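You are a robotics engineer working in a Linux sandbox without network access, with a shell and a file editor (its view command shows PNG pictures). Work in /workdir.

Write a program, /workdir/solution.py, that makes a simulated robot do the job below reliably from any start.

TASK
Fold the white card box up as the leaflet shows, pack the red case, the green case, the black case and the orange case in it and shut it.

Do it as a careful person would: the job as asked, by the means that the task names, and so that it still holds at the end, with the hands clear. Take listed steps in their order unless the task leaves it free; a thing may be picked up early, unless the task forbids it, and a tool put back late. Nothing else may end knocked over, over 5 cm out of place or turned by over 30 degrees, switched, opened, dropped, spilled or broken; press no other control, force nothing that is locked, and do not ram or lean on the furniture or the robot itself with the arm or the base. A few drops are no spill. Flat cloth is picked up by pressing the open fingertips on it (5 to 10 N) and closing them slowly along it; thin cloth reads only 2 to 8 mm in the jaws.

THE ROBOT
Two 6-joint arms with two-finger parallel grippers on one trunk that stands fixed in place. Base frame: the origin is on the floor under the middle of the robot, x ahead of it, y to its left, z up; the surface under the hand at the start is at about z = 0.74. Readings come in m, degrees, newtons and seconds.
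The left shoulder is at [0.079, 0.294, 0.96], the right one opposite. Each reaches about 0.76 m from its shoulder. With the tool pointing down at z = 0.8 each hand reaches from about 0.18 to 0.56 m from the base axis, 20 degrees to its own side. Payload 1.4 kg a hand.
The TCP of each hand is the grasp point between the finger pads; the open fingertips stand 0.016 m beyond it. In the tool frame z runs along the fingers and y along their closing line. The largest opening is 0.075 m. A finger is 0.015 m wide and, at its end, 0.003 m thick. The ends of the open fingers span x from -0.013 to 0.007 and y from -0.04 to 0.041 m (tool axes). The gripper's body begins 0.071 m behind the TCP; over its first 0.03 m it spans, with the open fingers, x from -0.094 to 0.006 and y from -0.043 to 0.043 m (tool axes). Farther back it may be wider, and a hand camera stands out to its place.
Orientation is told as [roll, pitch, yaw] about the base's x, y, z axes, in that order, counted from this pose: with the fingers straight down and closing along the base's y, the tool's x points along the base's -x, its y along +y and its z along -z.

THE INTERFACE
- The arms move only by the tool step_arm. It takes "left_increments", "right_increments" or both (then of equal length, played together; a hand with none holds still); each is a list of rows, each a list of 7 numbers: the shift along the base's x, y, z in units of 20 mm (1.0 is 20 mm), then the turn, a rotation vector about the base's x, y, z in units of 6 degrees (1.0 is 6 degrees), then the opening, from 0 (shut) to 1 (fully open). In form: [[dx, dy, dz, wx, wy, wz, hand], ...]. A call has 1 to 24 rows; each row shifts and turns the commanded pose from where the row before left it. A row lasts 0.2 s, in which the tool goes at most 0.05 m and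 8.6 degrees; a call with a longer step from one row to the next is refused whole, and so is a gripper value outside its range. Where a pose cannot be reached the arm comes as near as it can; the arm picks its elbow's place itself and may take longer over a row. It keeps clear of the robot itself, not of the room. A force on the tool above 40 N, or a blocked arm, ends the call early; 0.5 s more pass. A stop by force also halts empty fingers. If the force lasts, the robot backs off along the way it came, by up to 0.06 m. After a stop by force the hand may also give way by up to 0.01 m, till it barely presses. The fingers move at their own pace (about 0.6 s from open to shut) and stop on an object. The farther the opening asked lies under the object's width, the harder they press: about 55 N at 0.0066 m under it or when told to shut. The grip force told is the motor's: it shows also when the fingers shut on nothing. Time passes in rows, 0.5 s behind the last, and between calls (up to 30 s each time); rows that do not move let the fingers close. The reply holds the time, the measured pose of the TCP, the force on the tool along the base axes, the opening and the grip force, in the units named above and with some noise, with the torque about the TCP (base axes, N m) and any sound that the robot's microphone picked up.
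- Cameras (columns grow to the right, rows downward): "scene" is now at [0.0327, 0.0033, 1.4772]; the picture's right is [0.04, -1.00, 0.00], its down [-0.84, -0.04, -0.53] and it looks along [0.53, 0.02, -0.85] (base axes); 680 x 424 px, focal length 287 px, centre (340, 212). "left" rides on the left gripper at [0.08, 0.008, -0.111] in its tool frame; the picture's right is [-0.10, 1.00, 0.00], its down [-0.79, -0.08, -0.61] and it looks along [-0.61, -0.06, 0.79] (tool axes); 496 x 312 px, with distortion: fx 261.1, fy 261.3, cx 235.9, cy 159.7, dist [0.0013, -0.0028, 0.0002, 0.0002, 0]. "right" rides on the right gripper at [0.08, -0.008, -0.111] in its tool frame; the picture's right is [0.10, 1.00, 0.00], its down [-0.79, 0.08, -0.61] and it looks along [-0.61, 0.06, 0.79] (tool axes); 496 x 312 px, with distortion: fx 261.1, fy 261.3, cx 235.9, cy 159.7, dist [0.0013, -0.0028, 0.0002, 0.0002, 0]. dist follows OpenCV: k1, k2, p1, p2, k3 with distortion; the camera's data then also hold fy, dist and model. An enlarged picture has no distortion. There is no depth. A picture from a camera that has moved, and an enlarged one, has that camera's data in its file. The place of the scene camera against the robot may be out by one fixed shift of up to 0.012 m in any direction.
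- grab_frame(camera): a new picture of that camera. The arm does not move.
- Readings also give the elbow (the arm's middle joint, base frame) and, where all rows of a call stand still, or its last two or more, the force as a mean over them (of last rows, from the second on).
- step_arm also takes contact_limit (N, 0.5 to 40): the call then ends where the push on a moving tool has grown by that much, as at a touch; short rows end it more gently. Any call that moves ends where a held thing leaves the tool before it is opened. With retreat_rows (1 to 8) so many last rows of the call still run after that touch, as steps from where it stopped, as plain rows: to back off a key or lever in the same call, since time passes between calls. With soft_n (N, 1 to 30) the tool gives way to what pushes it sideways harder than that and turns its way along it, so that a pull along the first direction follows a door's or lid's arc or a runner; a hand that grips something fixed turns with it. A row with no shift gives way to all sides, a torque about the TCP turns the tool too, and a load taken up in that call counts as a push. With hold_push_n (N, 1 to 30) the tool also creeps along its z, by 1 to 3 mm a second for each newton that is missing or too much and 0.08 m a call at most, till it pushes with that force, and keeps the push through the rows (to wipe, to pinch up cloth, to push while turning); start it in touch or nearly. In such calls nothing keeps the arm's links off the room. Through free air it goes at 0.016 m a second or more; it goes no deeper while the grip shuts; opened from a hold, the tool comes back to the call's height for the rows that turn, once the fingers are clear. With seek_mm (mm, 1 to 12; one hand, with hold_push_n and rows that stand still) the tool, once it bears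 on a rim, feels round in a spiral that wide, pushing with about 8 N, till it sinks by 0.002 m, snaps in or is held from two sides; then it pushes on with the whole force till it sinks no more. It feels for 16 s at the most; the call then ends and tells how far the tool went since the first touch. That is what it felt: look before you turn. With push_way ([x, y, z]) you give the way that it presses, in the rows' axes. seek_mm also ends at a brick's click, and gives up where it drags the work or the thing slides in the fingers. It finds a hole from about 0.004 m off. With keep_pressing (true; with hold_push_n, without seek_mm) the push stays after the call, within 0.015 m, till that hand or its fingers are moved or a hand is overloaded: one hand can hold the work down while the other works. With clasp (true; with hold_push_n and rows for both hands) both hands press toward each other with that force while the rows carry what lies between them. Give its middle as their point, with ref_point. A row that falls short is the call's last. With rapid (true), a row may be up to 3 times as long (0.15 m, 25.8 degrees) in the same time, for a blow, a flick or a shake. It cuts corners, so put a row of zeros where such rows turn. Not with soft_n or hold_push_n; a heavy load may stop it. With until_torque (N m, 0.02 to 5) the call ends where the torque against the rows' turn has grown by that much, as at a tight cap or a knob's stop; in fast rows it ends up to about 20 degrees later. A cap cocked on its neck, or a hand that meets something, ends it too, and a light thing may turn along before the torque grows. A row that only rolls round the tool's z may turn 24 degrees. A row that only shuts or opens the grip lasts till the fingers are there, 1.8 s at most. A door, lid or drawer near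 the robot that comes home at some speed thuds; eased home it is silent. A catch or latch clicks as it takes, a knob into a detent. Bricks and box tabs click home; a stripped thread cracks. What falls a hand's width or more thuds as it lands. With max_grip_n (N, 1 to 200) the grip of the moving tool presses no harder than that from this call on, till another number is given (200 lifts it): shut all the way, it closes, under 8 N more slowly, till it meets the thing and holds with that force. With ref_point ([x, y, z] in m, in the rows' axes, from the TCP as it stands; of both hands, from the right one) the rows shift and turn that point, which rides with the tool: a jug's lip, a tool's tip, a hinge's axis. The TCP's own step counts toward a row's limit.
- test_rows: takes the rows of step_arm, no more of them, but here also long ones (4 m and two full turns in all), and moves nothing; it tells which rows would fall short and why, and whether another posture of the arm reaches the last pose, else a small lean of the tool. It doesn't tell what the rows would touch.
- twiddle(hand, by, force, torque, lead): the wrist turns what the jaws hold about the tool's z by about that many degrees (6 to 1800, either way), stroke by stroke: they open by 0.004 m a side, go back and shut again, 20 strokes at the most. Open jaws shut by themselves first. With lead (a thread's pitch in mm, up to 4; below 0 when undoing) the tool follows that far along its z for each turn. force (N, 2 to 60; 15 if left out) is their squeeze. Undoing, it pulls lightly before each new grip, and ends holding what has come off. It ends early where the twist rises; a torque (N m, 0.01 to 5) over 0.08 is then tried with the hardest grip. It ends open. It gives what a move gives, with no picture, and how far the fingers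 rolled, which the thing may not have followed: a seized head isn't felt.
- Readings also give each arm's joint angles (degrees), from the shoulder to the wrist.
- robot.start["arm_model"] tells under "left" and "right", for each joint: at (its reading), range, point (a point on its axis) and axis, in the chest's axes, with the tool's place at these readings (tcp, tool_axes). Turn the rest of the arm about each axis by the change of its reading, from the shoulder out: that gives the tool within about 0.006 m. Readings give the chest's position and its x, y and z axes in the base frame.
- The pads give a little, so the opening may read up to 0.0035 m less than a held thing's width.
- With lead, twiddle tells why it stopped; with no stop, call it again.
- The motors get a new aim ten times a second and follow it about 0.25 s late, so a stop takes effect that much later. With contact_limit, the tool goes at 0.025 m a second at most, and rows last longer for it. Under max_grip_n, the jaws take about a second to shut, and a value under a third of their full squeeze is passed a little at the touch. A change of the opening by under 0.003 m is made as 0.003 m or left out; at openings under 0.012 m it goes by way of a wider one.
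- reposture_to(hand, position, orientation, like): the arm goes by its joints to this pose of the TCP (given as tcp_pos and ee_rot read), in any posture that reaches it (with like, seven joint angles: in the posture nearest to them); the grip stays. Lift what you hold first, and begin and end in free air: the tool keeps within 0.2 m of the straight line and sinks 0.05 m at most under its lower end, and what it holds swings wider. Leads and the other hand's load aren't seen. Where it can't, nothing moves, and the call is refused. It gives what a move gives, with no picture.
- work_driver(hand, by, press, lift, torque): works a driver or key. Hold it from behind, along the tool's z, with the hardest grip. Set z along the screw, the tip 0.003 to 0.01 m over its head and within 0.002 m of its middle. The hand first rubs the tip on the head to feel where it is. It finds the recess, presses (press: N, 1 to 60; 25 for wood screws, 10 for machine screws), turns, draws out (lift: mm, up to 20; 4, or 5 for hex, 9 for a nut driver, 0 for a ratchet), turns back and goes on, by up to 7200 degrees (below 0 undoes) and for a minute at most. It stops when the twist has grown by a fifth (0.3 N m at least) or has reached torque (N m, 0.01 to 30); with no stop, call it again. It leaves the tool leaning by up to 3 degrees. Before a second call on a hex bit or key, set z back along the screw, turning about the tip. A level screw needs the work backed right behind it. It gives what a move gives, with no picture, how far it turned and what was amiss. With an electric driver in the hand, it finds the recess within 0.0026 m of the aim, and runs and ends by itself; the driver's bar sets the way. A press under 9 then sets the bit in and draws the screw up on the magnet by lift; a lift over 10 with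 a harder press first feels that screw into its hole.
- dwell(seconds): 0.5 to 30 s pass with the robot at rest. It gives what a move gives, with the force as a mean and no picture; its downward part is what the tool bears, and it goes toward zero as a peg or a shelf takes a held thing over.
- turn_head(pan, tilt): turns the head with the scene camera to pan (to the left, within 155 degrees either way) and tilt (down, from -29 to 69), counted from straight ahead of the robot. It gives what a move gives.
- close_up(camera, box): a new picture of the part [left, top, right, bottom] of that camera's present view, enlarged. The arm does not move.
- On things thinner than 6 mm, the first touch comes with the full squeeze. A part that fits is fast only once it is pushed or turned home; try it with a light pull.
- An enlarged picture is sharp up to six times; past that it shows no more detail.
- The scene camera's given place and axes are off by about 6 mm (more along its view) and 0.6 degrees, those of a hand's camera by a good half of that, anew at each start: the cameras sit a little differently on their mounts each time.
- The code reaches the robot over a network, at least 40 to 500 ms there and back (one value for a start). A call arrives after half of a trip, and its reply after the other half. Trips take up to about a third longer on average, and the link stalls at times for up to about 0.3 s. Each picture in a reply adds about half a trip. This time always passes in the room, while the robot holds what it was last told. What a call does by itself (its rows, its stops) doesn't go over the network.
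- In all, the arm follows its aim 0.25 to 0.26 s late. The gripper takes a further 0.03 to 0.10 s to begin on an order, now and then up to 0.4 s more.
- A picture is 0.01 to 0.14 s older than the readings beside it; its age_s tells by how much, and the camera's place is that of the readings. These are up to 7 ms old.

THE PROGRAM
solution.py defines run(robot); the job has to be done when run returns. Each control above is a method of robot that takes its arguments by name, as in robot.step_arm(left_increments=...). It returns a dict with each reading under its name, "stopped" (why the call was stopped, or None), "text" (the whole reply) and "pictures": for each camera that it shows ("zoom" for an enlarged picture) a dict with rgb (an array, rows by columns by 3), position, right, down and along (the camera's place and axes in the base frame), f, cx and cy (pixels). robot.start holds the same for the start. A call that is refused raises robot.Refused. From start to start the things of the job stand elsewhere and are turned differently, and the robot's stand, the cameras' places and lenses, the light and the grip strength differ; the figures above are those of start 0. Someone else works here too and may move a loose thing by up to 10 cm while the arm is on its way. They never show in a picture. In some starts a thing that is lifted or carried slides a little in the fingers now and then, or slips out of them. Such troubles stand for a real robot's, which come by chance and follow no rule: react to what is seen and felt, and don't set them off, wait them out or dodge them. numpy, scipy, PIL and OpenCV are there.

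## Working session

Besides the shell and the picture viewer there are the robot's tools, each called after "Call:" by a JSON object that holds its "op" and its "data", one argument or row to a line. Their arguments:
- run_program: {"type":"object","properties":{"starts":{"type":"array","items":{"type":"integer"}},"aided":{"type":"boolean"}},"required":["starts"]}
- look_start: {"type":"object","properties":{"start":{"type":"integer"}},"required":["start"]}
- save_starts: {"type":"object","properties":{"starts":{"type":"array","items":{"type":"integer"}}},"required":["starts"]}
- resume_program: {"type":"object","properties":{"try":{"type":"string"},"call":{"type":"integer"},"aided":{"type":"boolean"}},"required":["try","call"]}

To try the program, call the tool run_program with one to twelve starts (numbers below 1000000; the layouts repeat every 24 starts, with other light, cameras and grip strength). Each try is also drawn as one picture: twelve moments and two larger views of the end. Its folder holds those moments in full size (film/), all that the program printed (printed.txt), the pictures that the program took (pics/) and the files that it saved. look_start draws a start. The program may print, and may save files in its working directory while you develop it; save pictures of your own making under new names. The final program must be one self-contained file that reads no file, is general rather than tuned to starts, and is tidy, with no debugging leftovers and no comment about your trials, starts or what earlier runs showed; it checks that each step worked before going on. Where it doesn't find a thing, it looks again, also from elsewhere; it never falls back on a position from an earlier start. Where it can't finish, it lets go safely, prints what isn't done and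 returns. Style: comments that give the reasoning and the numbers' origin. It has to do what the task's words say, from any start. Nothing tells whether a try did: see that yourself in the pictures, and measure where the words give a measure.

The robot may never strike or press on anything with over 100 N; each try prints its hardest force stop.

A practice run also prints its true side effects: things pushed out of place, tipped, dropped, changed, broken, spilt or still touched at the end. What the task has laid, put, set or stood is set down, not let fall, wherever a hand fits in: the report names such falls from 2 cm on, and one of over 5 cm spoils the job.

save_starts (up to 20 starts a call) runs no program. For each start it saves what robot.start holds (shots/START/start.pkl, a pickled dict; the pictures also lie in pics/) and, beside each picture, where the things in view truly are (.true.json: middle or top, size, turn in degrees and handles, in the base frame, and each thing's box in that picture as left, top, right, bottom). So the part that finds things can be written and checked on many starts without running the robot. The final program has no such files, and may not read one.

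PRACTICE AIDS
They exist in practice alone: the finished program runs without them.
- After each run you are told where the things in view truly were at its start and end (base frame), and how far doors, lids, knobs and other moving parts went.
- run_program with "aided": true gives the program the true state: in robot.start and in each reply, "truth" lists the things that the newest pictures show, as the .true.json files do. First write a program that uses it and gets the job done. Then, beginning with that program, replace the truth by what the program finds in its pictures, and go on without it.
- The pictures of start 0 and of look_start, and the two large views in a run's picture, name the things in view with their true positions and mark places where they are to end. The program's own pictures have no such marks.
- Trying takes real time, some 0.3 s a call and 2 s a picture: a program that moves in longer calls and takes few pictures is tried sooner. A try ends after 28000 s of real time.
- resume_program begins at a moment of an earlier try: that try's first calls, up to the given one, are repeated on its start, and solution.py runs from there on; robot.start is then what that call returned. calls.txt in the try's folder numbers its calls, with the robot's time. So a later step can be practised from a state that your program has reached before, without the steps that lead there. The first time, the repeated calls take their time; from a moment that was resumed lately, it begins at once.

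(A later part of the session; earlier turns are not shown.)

Call:
{"op": "run_program", "data": {
  "starts": [9,20,0,1,3,4,6,8,10,11,13,15],
  "aided": true
}}

```text
start 9: the program ran to its end; ended at 1235 s after 860 calls; force stops 0; side effects: green case was let fall 5 cm into its place; picture: runs/155_start9/film.png
truly, at the start (base frame, m): white card box middle [0.511, 0.047, 0.741], turned -67.0 degrees; red case middle [0.41, 0.266, 0.749], turned 153.0 degrees; white card box inside top [0.512, 0.048, 0.743], turned -67.0 degrees; green case middle [0.547, 0.305, 0.749], turned 119.0 degrees; black case middle [0.414, -0.133, 0.749], turned -78.0 degrees; orange case middle [0.642, -0.159, 0.749], turned -65.0 degrees; white card box inner wall middle [0.389, -0.005, 0.741], turned to 0.0 degrees (shut 90.0, open 0.0); white card box wall top middle [0.411, 0.004, 0.741], turned to -0.0 degrees (shut 90.0, open 0.0); white card box right front ear middle [0.475, -0.086, 0.741], turned to -0.0 degrees (shut 90.0, open 0.0); white card box front wall middle [0.434, 0.014, 0.741], turned to -0.0 degrees (shut 90.0, open 0.0); slim brass core middle [0.44, -0.28, 0.751], turned -90.0 degrees; white card box left front ear middle [0.39, 0.112, 0.741], turned to -0.0 degrees (shut 90.0, open 0.0); stout brass core middle [0.44, -0.34, 0.751], turned -90.0 degrees; white card box right side middle [0.553, -0.052, 0.741], turned to 0.0 degrees (shut 90.0, open 0.0); yellow mould half middle [0.53, -0.31, 0.748], turned -90.0 degrees; white card box left side middle [0.468, 0.146, 0.741], turned to 0.0 degrees (shut 90.0, open 0.0)
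truly, at the end (base frame, m): white card box middle [0.422, 0.015, 0.741], turned -2.0 degrees; white card box inside top [0.422, 0.017, 0.743], turned -2.0 degrees; black case middle [0.39, -0.007, 0.762], turned -91.0 degrees; pressure plate middle [0.425, -0.45, 0.744], turned -90.0 degrees; stout brass core middle [0.44, -0.34, 0.751], turned -90.0 degrees; slim brass core middle [0.44, -0.28, 0.751], turned -90.0 degrees; thumb nut middle [0.44, -0.565, 0.747], turned -90.0 degrees; yellow mould half middle [0.53, -0.31, 0.748], turned -90.0 degrees; thumb nut middle [0.44, -0.63, 0.747], turned -90.0 degrees; mould clamp middle [0.56, -0.45, 0.776], turned -90.0 degrees; pink mould half middle [0.53, -0.595, 0.748], turned -90.0 degrees; white card box back wall middle [0.424, 0.078, 0.763], turned to 87.1 degrees (shut 90.0, open 0.0); brass sprue bush middle [0.62, -0.31, 0.762], turned -90.0 degrees; bush block middle [0.62, -0.31, 0.75], turned -90.0 degrees; white card box wall top middle [0.421, -0.044, 0.784], turned to 93.0 degrees (shut 90.0, open 0.0); white card box front wall middle [0.42, -0.047, 0.763], turned to 89.3 degrees (shut 90.0, open 0.0)
truly, parts that move: white card box inner wall turns from 90 (shut) to 0 (open) degrees: 0 at the start, 0 to 109.5 on the way, 86 at the end; white card box wall top turns from 90 (shut) to 0 (open) degrees: -0 at the start, -0 to 97.8 on the way, 93 at the end; white card box right front ear turns from 90 (shut) to 0 (open) degrees: -0 at the start, -0.1 to 141.4 on the way, 89.5 at the end; white card box front wall turns from 90 (shut) to 0 (open) degrees: -0 at the start, -0 to 90.6 on the way, 89.3 at the end; white card box left front ear turns from 90 (shut) to 0 (open) degrees: -0 at the start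, -0 to 139.8 on the way, 89.5 at the end; white card box right side turns from 90 (shut) to 0 (open) degrees: 0 at the start, 0 to 134.1 on the way, 89.5 at the end; white card box left side turns from 90 (shut) to 0 (open) degrees: 0 at the start, 0 to 132.1 on the way, 89.6 at the end; white card box back wall turns from 90 (shut) to 0 (open) degrees: -0 at the start, -0.3 to 90.6 on the way, 87.1 at the end
Trying again: practice drop
Trying again: practice drop
Trying again: practice drop
Trying again: practice drop
The box is folded, packed and shut.

start 20: the program ran to its end; ended at 1759 s after 1070 calls; force stops 0; side effects: none; picture: runs/155_start20/film.png
truly, at the start (base frame, m): white card box middle [0.489, -0.075, 0.741], turned -57.0 degrees; red case middle [0.431, 0.104, 0.749], turned -176.0 degrees; white card box inside top [0.49, -0.074, 0.743], turned -57.0 degrees; green case middle [0.655, 0.164, 0.749], turned -156.0 degrees; black case middle [0.599, -0.304, 0.749], turned -43.0 degrees; orange case middle [0.531, -0.351, 0.749], turned -73.0 degrees; stout brass core middle [0.44, -0.49, 0.751], turned -90.0 degrees; slim brass core middle [0.44, -0.43, 0.751], turned -90.0 degrees; pressure plate middle [0.425, -0.6, 0.744], turned -90.0 degrees; thumb nut middle [0.44, -0.715, 0.747], turned -90.0 degrees; yellow mould half middle [0.53, -0.46, 0.748], turned -90.0 degrees; mould clamp middle [0.56, -0.6, 0.776], turned -90.0 degrees; thumb nut middle [0.44, -0.78, 0.747], turned -90.0 degrees; brass sprue bush middle [0.62, -0.46, 0.762], turned -90.0 degrees
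truly, at the end (base frame, m): white card box middle [0.42, 0.017, 0.741], turned -1.0 degrees; red case middle [0.39, -0.007, 0.752], turned 88.0 degrees; white card box inside top [0.42, 0.019, 0.743], turned -1.0 degrees; green case middle [0.45, -0.002, 0.762], turned 176.0 degrees; slim brass core middle [0.44, -0.43, 0.751], turned -90.0 degrees; stout brass core middle [0.44, -0.49, 0.751], turned -90.0 degrees; pressure plate middle [0.425, -0.6, 0.744], turned -90.0 degrees; yellow mould half middle [0.53, -0.46, 0.748], turned -90.0 degrees; white card box left back ear middle [0.359, 0.077, 0.763], turned to 89.3 degrees (shut 90.0, open 0.0); white card box back wall middle [0.422, 0.08, 0.763], turned to 87.1 degrees (shut 90.0, open 0.0); white card box left lid wing middle [0.339, 0.024, 0.767], turned to 92.2 degrees (shut 90.0, open 0.0); white card box left side middle [0.334, 0.019, 0.763], turned to 89.7 degrees (shut 90.0, open 0.0); white card box right back ear middle [0.484, 0.074, 0.763], turned to 89.3 degrees (shut 90.0, open 0.0); mould clamp middle [0.56, -0.6, 0.776], turned -90.0 degrees; white card box lid middle [0.42, 0.024, 0.783], turned to 94.1 degrees (shut 90.0, open 0.0); bush block middle [0.62, -0.46, 0.75], turned -90.0 degrees
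truly, parts that move: white card box inner wall turns from 90 (shut) to 0 (open) degrees: 0 at the start, 0 to 110.3 on the way, 85.8 at the end; white card box right front ear turns from 90 (shut) to 0 (open) degrees: -0 at the start, -0.1 to 139.7 on the way, 89.5 at the end; white card box wall top turns from 90 (shut) to 0 (open) degrees: -0 at the start, -0 to 97.8 on the way, 93.2 at the end; white card box front wall turns from 90 (shut) to 0 (open) degrees: -0 at the start, -0 to 90.6 on the way, 89.3 at the end; white card box left side turns from 90 (shut) to 0 (open) degrees: 0 at the start, 0 to 134.3 on the way, 89.7 at the end; white card box left front ear turns from 90 (shut) to 0 (open) degrees: -0 at the start, -0.3 to 136.6 on the way, 90.4 at the end; white card box left back ear turns from 90 (shut) to 0 (open) degrees: 0 at the start, -0.3 to 172 on the way, 89.3 at the end; white card box back wall turns from 90 (shut) to 0 (open) degrees: -0 at the start, -0.7 to 90.7 on the way, 87.1 at the end
Trying again: the finger slipped off the left wing
Trying again: practice drop
Trying again: the fingers missed the green case
Trying again: practice drop
Trying again: practice drop
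Trying again: practice drop
The box is folded, packed and shut.

start 0: the program ran to its end; ended at 1269 s after 868 calls; force stops 0; side effects: red case was let fall 5 cm into its place; green case was let fall 3 cm into its place; picture: runs/155_start0/film.png
truly, at the start (base frame, m): white card box middle [0.471, 0.06, 0.741], turned 78.0 degrees; red case middle [0.391, 0.29, 0.749], turned 112.0 degrees; white card box inside top [0.469, 0.061, 0.743], turned 78.0 degrees; green case middle [0.471, 0.317, 0.749], turned -115.0 degrees; black case middle [0.466, -0.195, 0.749], turned -148.0 degrees; orange case middle [0.369, -0.135, 0.749], turned -36.0 degrees; white card box right lid wing middle [0.33, 0.189, 0.741], turned to 0.0 degrees (shut 90.0, open 0.0); pressure plate middle [0.325, -0.45, 0.744], turned -90.0 degrees; thumb nut middle [0.34, -0.565, 0.747], turned -90.0 degrees; white card box right back ear middle [0.411, 0.183, 0.741], turned to 0.0 degrees (shut 90.0, open 0.0); mould clamp middle [0.46, -0.45, 0.776], turned -90.0 degrees; white card box lid middle [0.313, 0.093, 0.741], turned to -0.0 degrees (shut 90.0, open 0.0); pink mould half middle [0.43, -0.595, 0.748], turned -90.0 degrees; stout brass core middle [0.34, -0.34, 0.751], turned -90.0 degrees; thumb nut middle [0.34, -0.63, 0.747], turned -90.0 degrees; white card box back wall middle [0.389, 0.077, 0.741], turned to -0.0 degrees (shut 90.0, open 0.0)
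truly, at the end (base frame, m): white card box middle [0.38, 0.03, 0.742], turned 1.0 degrees; red case middle [0.347, 0.062, 0.752], turned 0.0 degrees; white card box inside top [0.38, 0.032, 0.743], turned 1.0 degrees; green case middle [0.458, 0.14, 0.762], turned -162.0 degrees; black case middle [0.495, -0.229, 0.749], turned -180.0 degrees; orange case middle [0.312, -0.225, 0.749], turned -1.0 degrees; stout brass core middle [0.34, -0.34, 0.751], turned -90.0 degrees; pressure plate middle [0.325, -0.45, 0.744], turned -90.0 degrees; slim brass core middle [0.34, -0.28, 0.751], turned -90.0 degrees; white card box lid flap middle [0.377, 0.259, 0.755], turned to 49.8 degrees (shut 90.0, open 0.0); thumb nut middle [0.34, -0.565, 0.747], turned -90.0 degrees; yellow mould half middle [0.43, -0.31, 0.748], turned -90.0 degrees; mould clamp middle [0.46, -0.45, 0.776], turned -90.0 degrees; white card box left lid wing middle [0.296, 0.193, 0.757], turned to 90.4 degrees (shut 90.0, open 0.0); white card box lid middle [0.378, 0.191, 0.742], turned to 0.0 degrees (shut 90.0, open 0.0); thumb nut middle [0.34, -0.63, 0.747], turned -90.0 degrees
truly, parts that move: white card box right lid wing turns from 90 (shut) to 0 (open) degrees: 0 at the start, 0 to 172 on the way, 91.5 at the end; white card box right back ear turns from 90 (shut) to 0 (open) degrees: 0 at the start, 0 to 172 on the way, 88.6 at the end; white card box lid turns from 90 (shut) to 0 (open) degrees: -0 at the start, -0 to 0.1 on the way, 0 at the end; white card box back wall turns from 90 (shut) to 0 (open) degrees: -0 at the start, -0.5 to 0.1 on the way, -0 at the end; white card box right side turns from 90 (shut) to 0 (open) degrees: 0 at the start, 0 to 133.3 on the way, 88.6 at the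 end; white card box lid flap turns from 90 (shut) to 0 (open) degrees: 0 at the start, 0 to 100.6 on the way, 49.8 at the end; white card box left back ear turns from 90 (shut) to 0 (open) degrees: 0 at the start, 0 to 172 on the way, 87.1 at the end; white card box left lid wing turns from 90 (shut) to 0 (open) degrees: 0 at the start, 0 to 172 on the way, 90.4 at the end
Trying again: the finger slipped off the left side
Trying again: the red case has been moved
Trying again: the finger slipped off the left wing
Trying again: practice drop
Trying again: practice drop
Trying again: the green case has been moved
Trying again: the green case has been moved
Trying again: the green case has been moved
Trying again: the green case has been moved
Trying again: the green case has been moved
Trying again: the green case has been moved
Trying again: the green case has been moved
Giving up: more tries bring no progress. Not done: green, black, orange, lid.

start 1: the program ran to its end; ended at 1485 s after 827 calls; force stops 0; side effects: red case was let fall 5 cm into its place; green case was let fall 4 cm into its place; picture: runs/155_start1/film.png
truly, at the start (base frame, m): white card box middle [0.43, 0.041, 0.741], turned -80.0 degrees; red case middle [0.338, 0.214, 0.749], turned 14.0 degrees; white card box inside top [0.432, 0.041, 0.743], turned -80.0 degrees; green case middle [0.409, 0.305, 0.749], turned -96.0 degrees; black case middle [0.335, -0.193, 0.749], turned -61.0 degrees; orange case middle [0.5, -0.164, 0.749], turned 130.0 degrees; white card box left front ear middle [0.327, 0.132, 0.741], turned to -0.0 degrees (shut 90.0, open 0.0); white card box left side middle [0.411, 0.147, 0.741], turned to 0.0 degrees (shut 90.0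, open 0.0); white card box left back ear middle [0.492, 0.162, 0.741], turned to 0.0 degrees (shut 90.0, open 0.0); white card box front wall middle [0.348, 0.026, 0.741], turned to -0.0 degrees (shut 90.0, open 0.0); white card box wall top middle [0.324, 0.021, 0.741], turned to -0.0 degrees (shut 90.0, open 0.0); white card box inner wall middle [0.3, 0.017, 0.741], turned to 0.0 degrees (shut 90.0, open 0.0); white card box right front ear middle [0.366, -0.081, 0.741], turned to -0.0 degrees (shut 90.0, open 0.0); white card box back wall middle [0.512, 0.056, 0.741], turned to -0.0 degrees (shut 90.0, open 0.0); white card box left lid wing middle [0.574, 0.167, 0.741], turned to 0.0 degrees (shut 90.0, open 0.0); white card box right side middle [0.45, -0.066, 0.741], turned to 0.0 degrees (shut 90.0, open 0.0)
truly, at the end (base frame, m): white card box middle [0.424, 0.022, 0.741], turned -1.0 degrees; red case middle [0.392, 0.053, 0.752], turned 3.0 degrees; white card box inside top [0.425, 0.024, 0.743], turned -1.0 degrees; green case middle [0.425, 0.079, 0.761], turned -89.0 degrees; black case middle [0.335, -0.193, 0.749], turned -61.0 degrees; orange case middle [0.434, -0.226, 0.749], turned 90.0 degrees; pressure plate middle [0.375, -0.45, 0.744], turned -90.0 degrees; stout brass core middle [0.39, -0.34, 0.751], turned -90.0 degrees; slim brass core middle [0.39, -0.28, 0.751], turned -90.0 degrees; thumb nut middle [0.39, -0.565, 0.747], turned -90.0 degrees; white card box lid flap middle [0.428, 0.249, 0.756], turned to 57.2 degrees (shut 90.0, open 0.0); white card box left lid wing middle [0.346, 0.187, 0.757], turned to 94.6 degrees (shut 90.0, open 0.0); yellow mould half middle [0.48, -0.31, 0.748], turned -90.0 degrees; mould clamp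 middle [0.51, -0.45, 0.776], turned -90.0 degrees; thumb nut middle [0.39, -0.63, 0.747], turned -90.0 degrees; white card box lid middle [0.427, 0.183, 0.742], turned to -0.1 degrees (shut 90.0, open 0.0)
truly, parts that move: white card box left front ear turns from 90 (shut) to 0 (open) degrees: -0 at the start, -0 to 135.7 on the way, 89.5 at the end; white card box left side turns from 90 (shut) to 0 (open) degrees: 0 at the start, 0 to 134.1 on the way, 88.6 at the end; white card box left back ear turns from 90 (shut) to 0 (open) degrees: 0 at the start, 0 to 172 on the way, 90.7 at the end; white card box front wall turns from 90 (shut) to 0 (open) degrees: -0 at the start, -0 to 91 on the way, 89.4 at the end; white card box wall top turns from 90 (shut) to 0 (open) degrees: -0 at the start, -0 to 97.9 on the way, 80.5 at the end; white card box inner wall turns from 90 (shut) to 0 (open) degrees: 0 at the start, 0 to 108.7 on the way, 98.4 at the end; white card box right front ear turns from 90 (shut) to 0 (open) degrees: -0 at the start, -0 to 139.7 on the way, 89.5 at the end; white card box back wall turns from 90 (shut) to 0 (open) degrees: -0 at the start, -0.1 to 0.9 on the way, 0 at the end
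Trying again: practice drop
Trying again: practice drop
Trying again: the green case has been moved
Trying again: the green case has been moved
Trying again: the green case has been moved
Trying again: the green case has been moved
Trying again: the green case has been moved
Trying again: the green case has been moved
Trying again: the green case has been moved
Giving up: more tries bring no progress. Not done: green, black, orange, lid.

start 3: the program ran to its end; ended at 1410 s after 854 calls; force stops 0; side effects: none; picture: runs/155_start3/film.png
truly, at the start (base frame, m): white card box middle [0.461, -0.013, 0.741], turned -110.0 degrees; red case middle [0.374, 0.185, 0.749], turned 82.0 degrees; white card box inside top [0.463, -0.014, 0.743], turned -110.0 degrees; green case middle [0.584, 0.141, 0.749], turned 146.0 degrees; black case middle [0.373, -0.266, 0.749], turned -115.0 degrees; orange case middle [0.32, -0.186, 0.749], turned 106.0 degrees; white card box inner wall middle [0.336, 0.032, 0.741], turned to 0.0 degrees (shut 90.0, open 0.0); white card box wall top middle [0.359, 0.024, 0.741], turned to -0.0 degrees (shut 90.0, open 0.0); white card box front wall middle [0.383, 0.015, 0.741], turned to -0.0 degrees (shut 90.0, open 0.0); white card box left front ear middle [0.417, 0.117, 0.741], turned to -0.0 degrees (shut 90.0, open 0.0); white card box right front ear middle [0.344, -0.086, 0.741], turned to -0.0 degrees (shut 90.0, open 0.0); white card box left side middle [0.498, 0.089, 0.741], turned to 0.0 degrees (shut 90.0, open 0.0); white card box right side middle [0.424, -0.115, 0.741], turned to 0.0 degrees (shut 90.0, open 0.0); white card box right back ear middle [0.502, -0.143, 0.741], turned to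 0.0 degrees (shut 90.0, open 0.0); white card box back wall middle [0.539, -0.041, 0.741], turned to -0.0 degrees (shut 90.0, open 0.0); white card box left back ear middle [0.575, 0.06, 0.741], turned to 0.0 degrees (shut 90.0, open 0.0)
truly, at the end (base frame, m): white card box middle [0.376, 0.017, 0.741], turned -2.0 degrees; red case middle [0.409, 0.047, 0.752], turned 88.0 degrees; white card box inside top [0.376, 0.019, 0.743], turned -2.0 degrees; green case middle [0.347, 0.051, 0.752], turned 90.0 degrees; black case middle [0.406, -0.005, 0.752], turned -92.0 degrees; orange case middle [0.347, 0.006, 0.752], turned 88.0 degrees; slim brass core middle [0.34, -0.38, 0.751], turned -90.0 degrees; stout brass core middle [0.34, -0.44, 0.751], turned -90.0 degrees; yellow mould half middle [0.43, -0.41, 0.748], turned -90.0 degrees; pressure plate middle [0.325, -0.55, 0.744], turned -90.0 degrees; brass sprue bush middle [0.52, -0.41, 0.762], turned -90.0 degrees; mould clamp middle [0.46, -0.55, 0.776], turned -90.0 degrees; bush block middle [0.52, -0.41, 0.75], turned -90.0 degrees; thumb nut middle [0.34, -0.665, 0.747], turned -90.0 degrees; white card box back wall middle [0.378, 0.08, 0.763], turned to 87.3 degrees (shut 90.0, open 0.0); pink mould half middle [0.43, -0.695, 0.748], turned -90.0 degrees
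truly, parts that move: white card box inner wall turns from 90 (shut) to 0 (open) degrees: 0 at the start, 0 to 108.7 on the way, 85 at the end; white card box wall top turns from 90 (shut) to 0 (open) degrees: -0 at the start, -0 to 97.8 on the way, 94.1 at the end; white card box front wall turns from 90 (shut) to 0 (open) degrees: -0 at the start, -0 to 90.6 on the way, 89.3 at the end; white card box left front ear turns from 90 (shut) to 0 (open) degrees: -0 at the start, -0 to 144.6 on the way, 89.5 at the end; white card box right front ear turns from 90 (shut) to 0 (open) degrees: -0 at the start, -0.1 to 142.9 on the way, 89.5 at the end; white card box left side turns from 90 (shut) to 0 (open) degrees: 0 at the start, 0 to 133.1 on the way, 89.6 at the end; white card box right side turns from 90 (shut) to 0 (open) degrees: 0 at the start, 0 to 134.2 on the way, 89.6 at the end; white card box right back ear turns from 90 (shut) to 0 (open) degrees: 0 at the start, -0.1 to 172 on the way, 89.4 at the end
Trying again: practice drop
Trying again: practice drop
Trying again: practice drop
Trying again: practice drop
The box is folded, packed and shut.

start 4: the program ran to its end; ended at 1427 s after 850 calls; force stops 0; side effects: none; picture: runs/155_start4/film.png
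truly, at the start (base frame, m): white card box middle [0.44, -0.077, 0.741], turned -63.0 degrees; red case middle [0.349, 0.073, 0.749], turned -159.0 degrees; white card box inside top [0.442, -0.077, 0.743], turned -63.0 degrees; green case middle [0.417, 0.125, 0.749], turned 104.0 degrees; black case middle [0.444, -0.27, 0.749], turned 17.0 degrees; orange case middle [0.523, -0.335, 0.749], turned -118.0 degrees; white card box left side middle [0.391, 0.019, 0.741], turned to 0.0 degrees (shut 90.0, open 0.0); white card box left front ear middle [0.315, -0.02, 0.741], turned to -0.0 degrees (shut 90.0, open 0.0); white card box right front ear middle [0.414, -0.212, 0.741], turned to -0.0 degrees (shut 90.0, open 0.0); white card box left back ear middle [0.465, 0.056, 0.741], turned to 0.0 degrees (shut 90.0, open 0.0); white card box inner wall middle [0.322, -0.138, 0.741], turned to 0.0 degrees (shut 90.0, open 0.0); white card box wall top middle [0.344, -0.126, 0.741], turned to -0.0 degrees (shut 90.0, open 0.0); white card box front wall middle [0.366, -0.115, 0.741], turned to -0.0 degrees (shut 90.0, open 0.0); white card box right side middle [0.49, -0.174, 0.741], turned to 0.0 degrees (shut 90.0, open 0.0); slim brass core middle [0.39, -0.38, 0.751], turned -90.0 degrees; white card box left lid wing middle [0.542, 0.084, 0.741], turned to 0.0 degrees (shut 90.0, open 0.0)
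truly, at the end (base frame, m): white card box middle [0.421, 0.02, 0.741], turned 0.0 degrees; red case middle [0.451, 0.047, 0.752], turned -180.0 degrees; white card box inside top [0.421, 0.022, 0.743], turned 0.0 degrees; green case middle [0.392, 0.049, 0.752], turned 90.0 degrees; slim brass core middle [0.39, -0.38, 0.751], turned -90.0 degrees; stout brass core middle [0.39, -0.44, 0.751], turned -90.0 degrees; pressure plate middle [0.375, -0.55, 0.744], turned -90.0 degrees; yellow mould half middle [0.48, -0.41, 0.748], turned -90.0 degrees; mould clamp middle [0.51, -0.55, 0.776], turned -90.0 degrees; brass sprue bush middle [0.57, -0.41, 0.762], turned -90.0 degrees; thumb nut middle [0.39, -0.665, 0.747], turned -90.0 degrees; bush block middle [0.57, -0.41, 0.75], turned -90.0 degrees; white card box left back ear middle [0.359, 0.078, 0.763], turned to 89.3 degrees (shut 90.0, open 0.0); white card box back wall middle [0.421, 0.083, 0.763], turned to 87.3 degrees (shut 90.0, open 0.0); thumb nut middle [0.39, -0.73, 0.747], turned -90.0 degrees; pink mould half middle [0.48, -0.695, 0.748], turned -90.0 degrees
truly, parts that move: white card box left side turns from 90 (shut) to 0 (open) degrees: 0 at the start, 0 to 133.8 on the way, 89.7 at the end; white card box left front ear turns from 90 (shut) to 0 (open) degrees: -0 at the start, -0 to 140 on the way, 89.5 at the end; white card box right front ear turns from 90 (shut) to 0 (open) degrees: -0 at the start, -0 to 141.1 on the way, 89.5 at the end; white card box left back ear turns from 90 (shut) to 0 (open) degrees: 0 at the start, 0 to 172 on the way, 89.3 at the end; white card box inner wall turns from 90 (shut) to 0 (open) degrees: 0 at the start, 0 to 108.8 on the way, 85.2 at the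 end; white card box wall top turns from 90 (shut) to 0 (open) degrees: -0 at the start, -0 to 97.7 on the way, 93.8 at the end; white card box front wall turns from 90 (shut) to 0 (open) degrees: -0 at the start, -0 to 90.9 on the way, 89.3 at the end; white card box right side turns from 90 (shut) to 0 (open) degrees: 0 at the start, 0 to 133 on the way, 89.7 at the end
Trying again: practice drop
Trying again: practice drop
Trying again: practice drop
Trying again: practice drop
The box is folded, packed and shut.

start 6: the program ran to its end; ended at 1359 s after 872 calls; force stops 0; side effects: green case was let fall 4 cm into its place; black case was let fall 5 cm into its place; picture: runs/155_start6/film.png
truly, at the start (base frame, m): white card box middle [0.385, 0.009, 0.741], turned -116.0 degrees; red case middle [0.24, 0.2, 0.749], turned -63.0 degrees; white card box inside top [0.387, 0.009, 0.743], turned -116.0 degrees; green case middle [0.502, 0.263, 0.749], turned 145.0 degrees; black case middle [0.341, -0.274, 0.749], turned 121.0 degrees; orange case middle [0.313, -0.19, 0.749], turned 151.0 degrees; white card box right back ear middle [0.413, -0.123, 0.741], turned to 0.0 degrees (shut 90.0, open 0.0); white card box right side middle [0.339, -0.088, 0.741], turned to 0.0 degrees (shut 90.0, open 0.0); white card box left front ear middle [0.355, 0.144, 0.741], turned to -0.0 degrees (shut 90.0, open 0.0); white card box right lid wing middle [0.491, -0.149, 0.741], turned to 0.0 degrees (shut 90.0, open 0.0); white card box wall top middle [0.288, 0.056, 0.741], turned to -0.0 degrees (shut 90.0, open 0.0); white card box inner wall middle [0.266, 0.067, 0.741], turned to 0.0 degrees (shut 90.0, open 0.0); white card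 box front wall middle [0.31, 0.045, 0.741], turned to -0.0 degrees (shut 90.0, open 0.0); white card box right front ear middle [0.262, -0.051, 0.741], turned to -0.0 degrees (shut 90.0, open 0.0); slim brass core middle [0.29, -0.33, 0.751], turned -90.0 degrees; white card box left side middle [0.432, 0.107, 0.741], turned to 0.0 degrees (shut 90.0, open 0.0)
truly, at the end (base frame, m): white card box middle [0.363, 0.017, 0.741], turned -1.0 degrees; red case middle [0.394, 0.042, 0.752], turned -92.0 degrees; white card box inside top [0.363, 0.018, 0.743], turned -1.0 degrees; green case middle [0.333, 0.046, 0.752], turned 87.0 degrees; stout brass core middle [0.29, -0.39, 0.751], turned -90.0 degrees; slim brass core middle [0.29, -0.33, 0.751], turned -90.0 degrees; pressure plate middle [0.275, -0.5, 0.744], turned -90.0 degrees; yellow mould half middle [0.38, -0.36, 0.748], turned -90.0 degrees; mould clamp middle [0.41, -0.5, 0.776], turned -90.0 degrees; brass sprue bush middle [0.47, -0.36, 0.762], turned -90.0 degrees; bush block middle [0.47, -0.36, 0.75], turned -90.0 degrees; thumb nut middle [0.29, -0.615, 0.747], turned -90.0 degrees; pink mould half middle [0.38, -0.645, 0.748], turned -90.0 degrees; thumb nut middle [0.29, -0.68, 0.747], turned -90.0 degrees; white card box left back ear middle [0.302, 0.076, 0.763], turned to 89.3 degrees (shut 90.0, open 0.0); white card box back wall middle [0.364, 0.079, 0.763], turned to 87.3 degrees (shut 90.0, open 0.0)
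truly, parts that move: white card box right back ear turns from 90 (shut) to 0 (open) degrees: 0 at the start, 0 to 172 on the way, 89.3 at the end; white card box right side turns from 90 (shut) to 0 (open) degrees: 0 at the start, 0 to 133.9 on the way, 89.5 at the end; white card box left front ear turns from 90 (shut) to 0 (open) degrees: -0 at the start, -0.1 to 139.7 on the way, 89.5 at the end; white card box right lid wing turns from 90 (shut) to 0 (open) degrees: 0 at the start, 0 to 172 on the way, 93.9 at the end; white card box wall top turns from 90 (shut) to 0 (open) degrees: -0 at the start, -0 to 97.8 on the way, 93.6 at the end; white card box inner wall turns from 90 (shut) to 0 (open) degrees: 0 at the start, 0 to 109.3 on the way, 85.5 at the end; white card box front wall turns from 90 (shut) to 0 (open) degrees: -0 at the start, -0 to 90.6 on the way, 89.3 at the end; white card box right front ear turns from 90 (shut) to 0 (open) degrees: -0 at the start, -0 to 136.3 on the way, 89.5 at the end
Trying again: practice drop
Trying again: practice drop
Trying again: practice drop
Trying again: practice drop
The box is folded, packed and shut.

start 8: the program ran to its end; ended at 1497 s after 883 calls; force stops 0; side effects: gift ring was dropped, not set down; black case was let fall 5 cm into its place; picture: runs/155_start8/film.png
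truly, at the start (base frame, m): white card box middle [0.383, 0.071, 0.741], turned -93.0 degrees; red case middle [0.432, 0.297, 0.749], turned 67.0 degrees; white card box inside top [0.384, 0.071, 0.743], turned -93.0 degrees; green case middle [0.444, 0.22, 0.749], turned 71.0 degrees; black case middle [0.492, -0.145, 0.749], turned 139.0 degrees; orange case middle [0.415, -0.168, 0.749], turned 15.0 degrees; white card box left side middle [0.388, 0.179, 0.741], turned to 0.0 degrees (shut 90.0, open 0.0); white card box right front ear middle [0.292, -0.032, 0.741], turned to -0.0 degrees (shut 90.0, open 0.0); white card box right side middle [0.377, -0.037, 0.741], turned to 0.0 degrees (shut 90.0, open 0.0); white card box left front ear middle [0.303, 0.184, 0.741], turned to -0.0 degrees (shut 90.0, open 0.0); white card box left back ear middle [0.47, 0.175, 0.741], turned to 0.0 degrees (shut 90.0, open 0.0); white card box right back ear middle [0.46, -0.04, 0.741], turned to 0.0 degrees (shut 90.0, open 0.0); white card box front wall middle [0.299, 0.076, 0.741], turned to -0.0 degrees (shut 90.0, open 0.0); white card box wall top middle [0.274, 0.077, 0.741], turned to -0.0 degrees (shut 90.0, open 0.0); white card box inner wall middle [0.25, 0.078, 0.741], turned to 0.0 degrees (shut 90.0, open 0.0); slim brass core middle [0.34, -0.28, 0.751], turned -90.0 degrees
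truly, at the end (base frame, m): white card box middle [0.373, 0.01, 0.741], turned -1.0 degrees; red case middle [0.403, 0.038, 0.752], turned 179.0 degrees; white card box inside top [0.373, 0.012, 0.743], turned -1.0 degrees; green case middle [0.343, 0.04, 0.762], turned 89.0 degrees; stout brass core middle [0.34, -0.34, 0.751], turned -90.0 degrees; pressure plate middle [0.325, -0.45, 0.744], turned -90.0 degrees; slim brass core middle [0.34, -0.28, 0.751], turned -90.0 degrees; thumb nut middle [0.34, -0.565, 0.747], turned -90.0 degrees; yellow mould half middle [0.43, -0.31, 0.748], turned -90.0 degrees; mould clamp middle [0.46, -0.45, 0.776], turned -90.0 degrees; thumb nut middle [0.34, -0.63, 0.747], turned -90.0 degrees; brass sprue bush middle [0.52, -0.31, 0.762], turned -90.0 degrees; pink mould half middle [0.43, -0.595, 0.748], turned -90.0 degrees; bush block middle [0.52, -0.31, 0.75], turned -90.0 degrees; white card box left back ear middle [0.311, 0.069, 0.763], turned to 89.3 degrees (shut 90.0, open 0.0); white card box back wall middle [0.374, 0.073, 0.763], turned to 87.2 degrees (shut 90.0, open 0.0)
truly, parts that move: white card box left side turns from 90 (shut) to 0 (open) degrees: 0 at the start, 0 to 134.3 on the way, 89.7 at the end; white card box right front ear turns from 90 (shut) to 0 (open) degrees: -0 at the start, -0.6 to 135.7 on the way, 89.5 at the end; white card box right side turns from 90 (shut) to 0 (open) degrees: 0 at the start, 0 to 134.4 on the way, 89.7 at the end; white card box left front ear turns from 90 (shut) to 0 (open) degrees: -0 at the start, -0.3 to 138.8 on the way, 89.5 at the end; white card box left back ear turns from 90 (shut) to 0 (open) degrees: 0 at the start, -0.3 to 172 on the way, 89.3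 at the end; white card box right back ear turns from 90 (shut) to 0 (open) degrees: 0 at the start, -0.5 to 172 on the way, 89.3 at the end; white card box front wall turns from 90 (shut) to 0 (open) degrees: -0 at the start, -0 to 90.6 on the way, 89.3 at the end; white card box wall top turns from 90 (shut) to 0 (open) degrees: -0 at the start, -0 to 97.8 on the way, 93.9 at the end
Trying again: practice drop
Trying again: practice drop
Trying again: practice drop
Trying again: practice drop
Trying again: the orange case has been moved
The box is folded, packed and shut.

start 10: the program ran to its end; ended at 1286 s after 873 calls; force stops 0; side effects: none; picture: runs/155_start10/film.png
truly, at the start (base frame, m): white card box middle [0.478, 0.107, 0.741], turned -90.0 degrees; red case middle [0.612, 0.307, 0.749], turned -174.0 degrees; white card box inside top [0.48, 0.107, 0.743], turned -90.0 degrees; green case middle [0.484, 0.32, 0.749], turned 71.0 degrees; black case middle [0.453, -0.168, 0.749], turned -104.0 degrees; orange case middle [0.638, -0.156, 0.749], turned -28.0 degrees; white card box right front ear middle [0.393, -0.001, 0.741], turned to -0.0 degrees (shut 90.0, open 0.0); white card box inner wall middle [0.346, 0.107, 0.741], turned to 0.0 degrees (shut 90.0, open 0.0); white card box wall top middle [0.37, 0.107, 0.741], turned to -0.0 degrees (shut 90.0, open 0.0); white card box front wall middle [0.395, 0.107, 0.741], turned to -0.0 degrees (shut 90.0, open 0.0); white card box right side middle [0.479, -0.001, 0.741], turned to 0.0 degrees (shut 90.0, open 0.0); white card box left front ear middle [0.393, 0.215, 0.741], turned to -0.0 degrees (shut 90.0, open 0.0); slim brass core middle [0.44, -0.28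, 0.751], turned -90.0 degrees; white card box right back ear middle [0.561, -0.001, 0.741], turned to 0.0 degrees (shut 90.0, open 0.0); white card box back wall middle [0.562, 0.107, 0.741], turned to -0.0 degrees (shut 90.0, open 0.0); white card box left side middle [0.478, 0.215, 0.741], turned to 0.0 degrees (shut 90.0, open 0.0)
truly, at the end (base frame, m): white card box middle [0.424, 0.015, 0.741], turned -2.0 degrees; red case middle [0.454, 0.041, 0.752], turned -2.0 degrees; white card box inside top [0.424, 0.017, 0.743], turned -2.0 degrees; green case middle [0.392, 0.048, 0.752], turned 88.0 degrees; orange case middle [0.455, -0.005, 0.752], turned 88.0 degrees; pressure plate middle [0.425, -0.45, 0.744], turned -90.0 degrees; stout brass core middle [0.44, -0.34, 0.751], turned -90.0 degrees; slim brass core middle [0.44, -0.28, 0.751], turned -90.0 degrees; thumb nut middle [0.44, -0.565, 0.747], turned -90.0 degrees; yellow mould half middle [0.53, -0.31, 0.748], turned -90.0 degrees; thumb nut middle [0.44, -0.63, 0.747], turned -90.0 degrees; mould clamp middle [0.56, -0.45, 0.776], turned -90.0 degrees; pink mould half middle [0.53, -0.595, 0.748], turned -90.0 degrees; white card box left back ear middle [0.363, 0.076, 0.763], turned to 89.4 degrees (shut 90.0, open 0.0); brass sprue bush middle [0.62, -0.31, 0.762], turned -90.0 degrees; white card box back wall middle [0.426, 0.078, 0.763], turned to 87.3 degrees (shut 90.0, open 0.0)
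truly, parts that move: white card box right front ear turns from 90 (shut) to 0 (open) degrees: -0 at the start, -0 to 145.7 on the way, 89.5 at the end; white card box inner wall turns from 90 (shut) to 0 (open) degrees: 0 at the start, 0 to 109 on the way, 85.3 at the end; white card box wall top turns from 90 (shut) to 0 (open) degrees: -0 at the start, -0 to 97.8 on the way, 93.7 at the end; white card box front wall turns from 90 (shut) to 0 (open) degrees: -0 at the start, -0 to 90.8 on the way, 89.3 at the end; white card box right side turns from 90 (shut) to 0 (open) degrees: 0 at the start, 0 to 134.1 on the way, 89.7 at the end; white card box left front ear turns from 90 (shut) to 0 (open) degrees: -0 at the start, -0 to 144 on the way, 89.5 at the end; white card box right back ear turns from 90 (shut) to 0 (open) degrees: 0 at the start, 0 to 172 on the way, 89.3 at the end; white card box back wall turns from 90 (shut) to 0 (open) degrees: -0 at the start, -0.4 to 90.6 on the way, 87.3 at the end
Trying again: practice drop
Trying again: practice drop
Trying again: practice drop
Trying again: practice drop
The box is folded, packed and shut.

start 11: the program ran to its end; ended at 1433 s after 956 calls; force stops 0; side effects: orange case was let fall 5 cm into its place; picture: runs/155_start11/film.png
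truly, at the start (base frame, m): white card box middle [0.408, -0.022, 0.741], turned -95.0 degrees; red case middle [0.374, 0.252, 0.749], turned 41.0 degrees; white card box inside top [0.41, -0.022, 0.743], turned -95.0 degrees; green case middle [0.328, 0.166, 0.749], turned -9.0 degrees; black case middle [0.371, -0.205, 0.749], turned 134.0 degrees; orange case middle [0.516, -0.233, 0.749], turned -113.0 degrees; white card box left front ear middle [0.332, 0.093, 0.741], turned to -0.0 degrees (shut 90.0, open 0.0); white card box left side middle [0.417, 0.086, 0.741], turned to 0.0 degrees (shut 90.0, open 0.0); white card box wall top middle [0.3, -0.013, 0.741], turned to -0.0 degrees (shut 90.0, open 0.0); white card box right front ear middle [0.315, -0.123, 0.741], turned to -0.0 degrees (shut 90.0, open 0.0); white card box front wall middle [0.325, -0.015, 0.741], turned to -0.0 degrees (shut 90.0, open 0.0); white card box inner wall middle [0.276, -0.011, 0.741], turned to 0.0 degrees (shut 90.0, open 0.0); white card box right side middle [0.4, -0.13, 0.741], turned to 0.0 degrees (shut 90.0, open 0.0); white card box left back ear middle [0.499, 0.079, 0.741], turned to 0.0 degrees (shut 90.0, open 0.0); slim brass core middle [0.34, -0.33, 0.751], turned -90.0 degrees; white card box back wall middle [0.491, -0.028, 0.741], turned to -0.0 degrees (shut 90.0, open 0.0)
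truly, at the end (base frame, m): white card box middle [0.381, 0.011, 0.741], turned -3.0 degrees; red case middle [0.354, 0.04, 0.752], turned 177.0 degrees; white card box inside top [0.381, 0.013, 0.743], turned -3.0 degrees; green case middle [0.412, 0.042, 0.752], turned -93.0 degrees; black case middle [0.412, -0.011, 0.752], turned 178.0 degrees; orange case middle [0.351, -0.013, 0.752], turned -93.0 degrees; stout brass core middle [0.34, -0.39, 0.751], turned -90.0 degrees; slim brass core middle [0.34, -0.33, 0.751], turned -90.0 degrees; pressure plate middle [0.325, -0.5, 0.744], turned -90.0 degrees; yellow mould half middle [0.43, -0.36, 0.748], turned -90.0 degrees; mould clamp middle [0.46, -0.5, 0.776], turned -90.0 degrees; thumb nut middle [0.34, -0.615, 0.747], turned -90.0 degrees; brass sprue bush middle [0.52, -0.36, 0.762], turned -90.0 degrees; bush block middle [0.52, -0.36, 0.75], turned -90.0 degrees; thumb nut middle [0.34, -0.68, 0.747], turned -90.0 degrees; pink mould half middle [0.43, -0.645, 0.748], turned -90.0 degrees
truly, parts that move: white card box left front ear turns from 90 (shut) to 0 (open) degrees: -0 at the start, -0.3 to 139.7 on the way, 89.5 at the end; white card box left side turns from 90 (shut) to 0 (open) degrees: 0 at the start, 0 to 134.3 on the way, 89.7 at the end; white card box wall top turns from 90 (shut) to 0 (open) degrees: -0 at the start, -0 to 97.7 on the way, 93.8 at the end; white card box right front ear turns from 90 (shut) to 0 (open) degrees: -0 at the start, -0 to 146.3 on the way, 89.5 at the end; white card box front wall turns from 90 (shut) to 0 (open) degrees: -0 at the start, -0 to 90.9 on the way, 89.3 at the end; white card box inner wall turns from 90 (shut) to 0 (open) degrees: 0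 at the start, 0 to 108.8 on the way, 85.4 at the end; white card box right side turns from 90 (shut) to 0 (open) degrees: 0 at the start, 0 to 132.1 on the way, 89.7 at the end; white card box left back ear turns from 90 (shut) to 0 (open) degrees: 0 at the start, -0.2 to 172 on the way, 89.3 at the end
Trying again: the red case has been moved
Trying again: the finger slipped off the left wing
Trying again: practice drop
Trying again: practice drop
Trying again: practice drop
Trying again: practice drop
Trying again: the fingers missed the orange case
The box is folded, packed and shut.

start 13: the program ran to its end; ended at 1332 s after 880 calls; force stops 0; side effects: black case was let fall 5 cm into its place; picture: runs/155_start13/film.png
truly, at the start (base frame, m): white card box middle [0.343, -0.139, 0.741], turned -124.0 degrees; red case middle [0.527, 0.135, 0.749], turned 175.0 degrees; white card box inside top [0.345, -0.14, 0.743], turned -124.0 degrees; green case middle [0.552, -0.001, 0.749], turned 69.0 degrees; black case middle [0.275, -0.356, 0.749], turned 38.0 degrees; orange case middle [0.372, -0.361, 0.749], turned 104.0 degrees; white card box right side middle [0.283, -0.229, 0.741], turned to 0.0 degrees (shut 90.0, open 0.0); white card box right back ear middle [0.351, -0.275, 0.741], turned to 0.0 degrees (shut 90.0, open 0.0); white card box right front ear middle [0.212, -0.181, 0.741], turned to -0.0 degrees (shut 90.0, open 0.0); slim brass core middle [0.29, -0.43, 0.751], turned -90.0 degrees; white card box right lid wing middle [0.424, -0.312, 0.741], turned to 0.0 degrees (shut 90.0, open 0.0); white card box back wall middle [0.412, -0.186, 0.741], turned to -0.0 degrees (shut 90.0, open 0.0); white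 card box front wall middle [0.274, -0.092, 0.741], turned to -0.0 degrees (shut 90.0, open 0.0); stout brass core middle [0.29, -0.49, 0.751], turned -90.0 degrees; white card box wall top middle [0.254, -0.079, 0.741], turned to -0.0 degrees (shut 90.0, open 0.0); yellow mould half middle [0.38, -0.46, 0.748], turned -90.0 degrees
truly, at the end (base frame, m): white card box middle [0.36, -0.01, 0.741], turned 0.0 degrees; red case middle [0.39, -0.036, 0.752], turned 91.0 degrees; white card box inside top [0.36, -0.008, 0.743], turned 0.0 degrees; green case middle [0.33, 0.015, 0.752], turned 0.0 degrees; black case middle [0.333, -0.039, 0.752], turned 88.0 degrees; orange case middle [0.394, 0.008, 0.752], turned 175.0 degrees; slim brass core middle [0.29, -0.43, 0.751], turned -90.0 degrees; stout brass core middle [0.29, -0.49, 0.751], turned -90.0 degrees; yellow mould half middle [0.38, -0.46, 0.748], turned -90.0 degrees; brass sprue bush middle [0.47, -0.46, 0.762], turned -90.0 degrees; bush block middle [0.47, -0.46, 0.75], turned -90.0 degrees; pressure plate middle [0.275, -0.6, 0.744], turned -90.0 degrees; mould clamp middle [0.41, -0.6, 0.776], turned -90.0 degrees; white card box left back ear middle [0.298, 0.048, 0.763], turned to 89.4 degrees (shut 90.0, open 0.0); white card box back wall middle [0.36, 0.053, 0.763], turned to 87.3 degrees (shut 90.0, open 0.0); white card box wall top middle [0.361, -0.069, 0.784], turned to 93.1 degrees (shut 90.0, open 0.0)
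truly, parts that move: white card box right side turns from 90 (shut) to 0 (open) degrees: 0 at the start, 0 to 134.3 on the way, 89.7 at the end; white card box right back ear turns from 90 (shut) to 0 (open) degrees: 0 at the start, -0.3 to 172 on the way, 89.4 at the end; white card box right front ear turns from 90 (shut) to 0 (open) degrees: -0 at the start, -0.4 to 143.1 on the way, 89.5 at the end; white card box right lid wing turns from 90 (shut) to 0 (open) degrees: 0 at the start, 0 to 172 on the way, 93.5 at the end; white card box back wall turns from 90 (shut) to 0 (open) degrees: -0 at the start, -0.5 to 90.6 on the way, 87.3 at the end; white card box front wall turns from 90 (shut) to 0 (open) degrees: -0 at the start, -0 to 92 on the way, 89.3 at the end; white card box wall top turns from 90 (shut) to 0 (open) degrees: -0 at the start, -0 to 96.3 on the way, 93.1 at the end; white card box left front ear turns from 90 (shut) to 0 (open) degrees: -0 at the start, -0.2 to 137.5 on the way, 89.5 at the end
Trying again: practice drop
Trying again: practice drop
Trying again: practice drop
Trying again: practice drop
The box is folded, packed and shut.

start 15: the program ran to its end; ended at 1565 s after 863 calls; force stops 0; side effects: none; picture: runs/155_start15/film.png
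truly, at the start (base frame, m): white card box middle [0.45, 0.127, 0.741], turned -101.0 degrees; red case middle [0.357, 0.331, 0.749], turned -26.0 degrees; white card box inside top [0.452, 0.127, 0.743], turned -101.0 degrees; green case middle [0.627, 0.314, 0.749], turned 124.0 degrees; black case middle [0.319, -0.034, 0.749], turned 34.0 degrees; orange case middle [0.668, -0.112, 0.749], turned -118.0 degrees; white card box left front ear middle [0.387, 0.249, 0.741], turned to -0.0 degrees (shut 90.0, open 0.0); white card box right front ear middle [0.346, 0.037, 0.741], turned to -0.0 degrees (shut 90.0, open 0.0); white card box inner wall middle [0.32, 0.152, 0.741], turned to 0.0 degrees (shut 90.0, open 0.0); white card box wall top middle [0.344, 0.147, 0.741], turned to -0.0 degrees (shut 90.0, open 0.0); white card box front wall middle [0.368, 0.143, 0.741], turned to -0.0 degrees (shut 90.0, open 0.0); white card box left side middle [0.47, 0.233, 0.741], turned to 0.0 degrees (shut 90.0, open 0.0); white card box right side middle [0.43, 0.021, 0.741], turned to 0.0 degrees (shut 90.0, open 0.0); slim brass core middle [0.39, -0.23, 0.751], turned -90.0 degrees; white card box right back ear middle [0.511, 0.005, 0.741], turned to 0.0 degrees (shut 90.0, open 0.0); stout brass core middle [0.39, -0.29, 0.751], turned -90.0 degrees
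truly, at the end (base frame, m): white card box middle [0.439, 0.019, 0.741], turned -1.0 degrees; white card box inside top [0.439, 0.021, 0.743], turned -1.0 degrees; black case middle [0.409, 0.0, 0.752], turned 89.0 degrees; pressure plate middle [0.375, -0.4, 0.744], turned -90.0 degrees; stout brass core middle [0.39, -0.29, 0.751], turned -90.0 degrees; thumb nut middle [0.39, -0.515, 0.747], turned -90.0 degrees; slim brass core middle [0.39, -0.23, 0.751], turned -90.0 degrees; thumb nut middle [0.39, -0.58, 0.747], turned -90.0 degrees; mould clamp middle [0.51, -0.4, 0.776], turned -90.0 degrees; yellow mould half middle [0.48, -0.26, 0.748], turned -90.0 degrees; pink mould half middle [0.48, -0.545, 0.748], turned -90.0 degrees; brass sprue bush middle [0.57, -0.26, 0.762], turned -90.0 degrees; bush block middle [0.57, -0.26, 0.75], turned -90.0 degrees; white card box back wall middle [0.44, 0.082, 0.763], turned to 87.3 degrees (shut 90.0, open 0.0); white card box left lid wing middle [0.358, 0.026, 0.765], turned to 91.9 degrees (shut 90.0, open 0.0); white card box left side middle [0.352, 0.021, 0.763], turned to 89.8 degrees (shut 90.0, open 0.0)
truly, parts that move: white card box left front ear turns from 90 (shut) to 0 (open) degrees: -0 at the start, -0.5 to 140.4 on the way, 89.5 at the end; white card box right front ear turns from 90 (shut) to 0 (open) degrees: -0 at the start, -0.4 to 138.6 on the way, 89.5 at the end; white card box inner wall turns from 90 (shut) to 0 (open) degrees: 0 at the start, 0 to 108.1 on the way, 85.3 at the end; white card box wall top turns from 90 (shut) to 0 (open) degrees: -0 at the start, -0 to 97.9 on the way, 93.9 at the end; white card box front wall turns from 90 (shut) to 0 (open) degrees: -0 at the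 start, -0 to 90.6 on the way, 89.3 at the end; white card box left side turns from 90 (shut) to 0 (open) degrees: 0 at the start, 0 to 134.4 on the way, 89.8 at the end; white card box right side turns from 90 (shut) to 0 (open) degrees: 0 at the start, 0 to 134.3 on the way, 89.7 at the end; white card box right back ear turns from 90 (shut) to 0 (open) degrees: 0 at the start, -0.4 to 172 on the way, 89.3 at the end
Trying again: practice drop
Trying again: practice drop
Trying again: practice drop
Trying again: the fingers missed the orange case
Trying again: practice drop
The box is folded, packed and shut.
```

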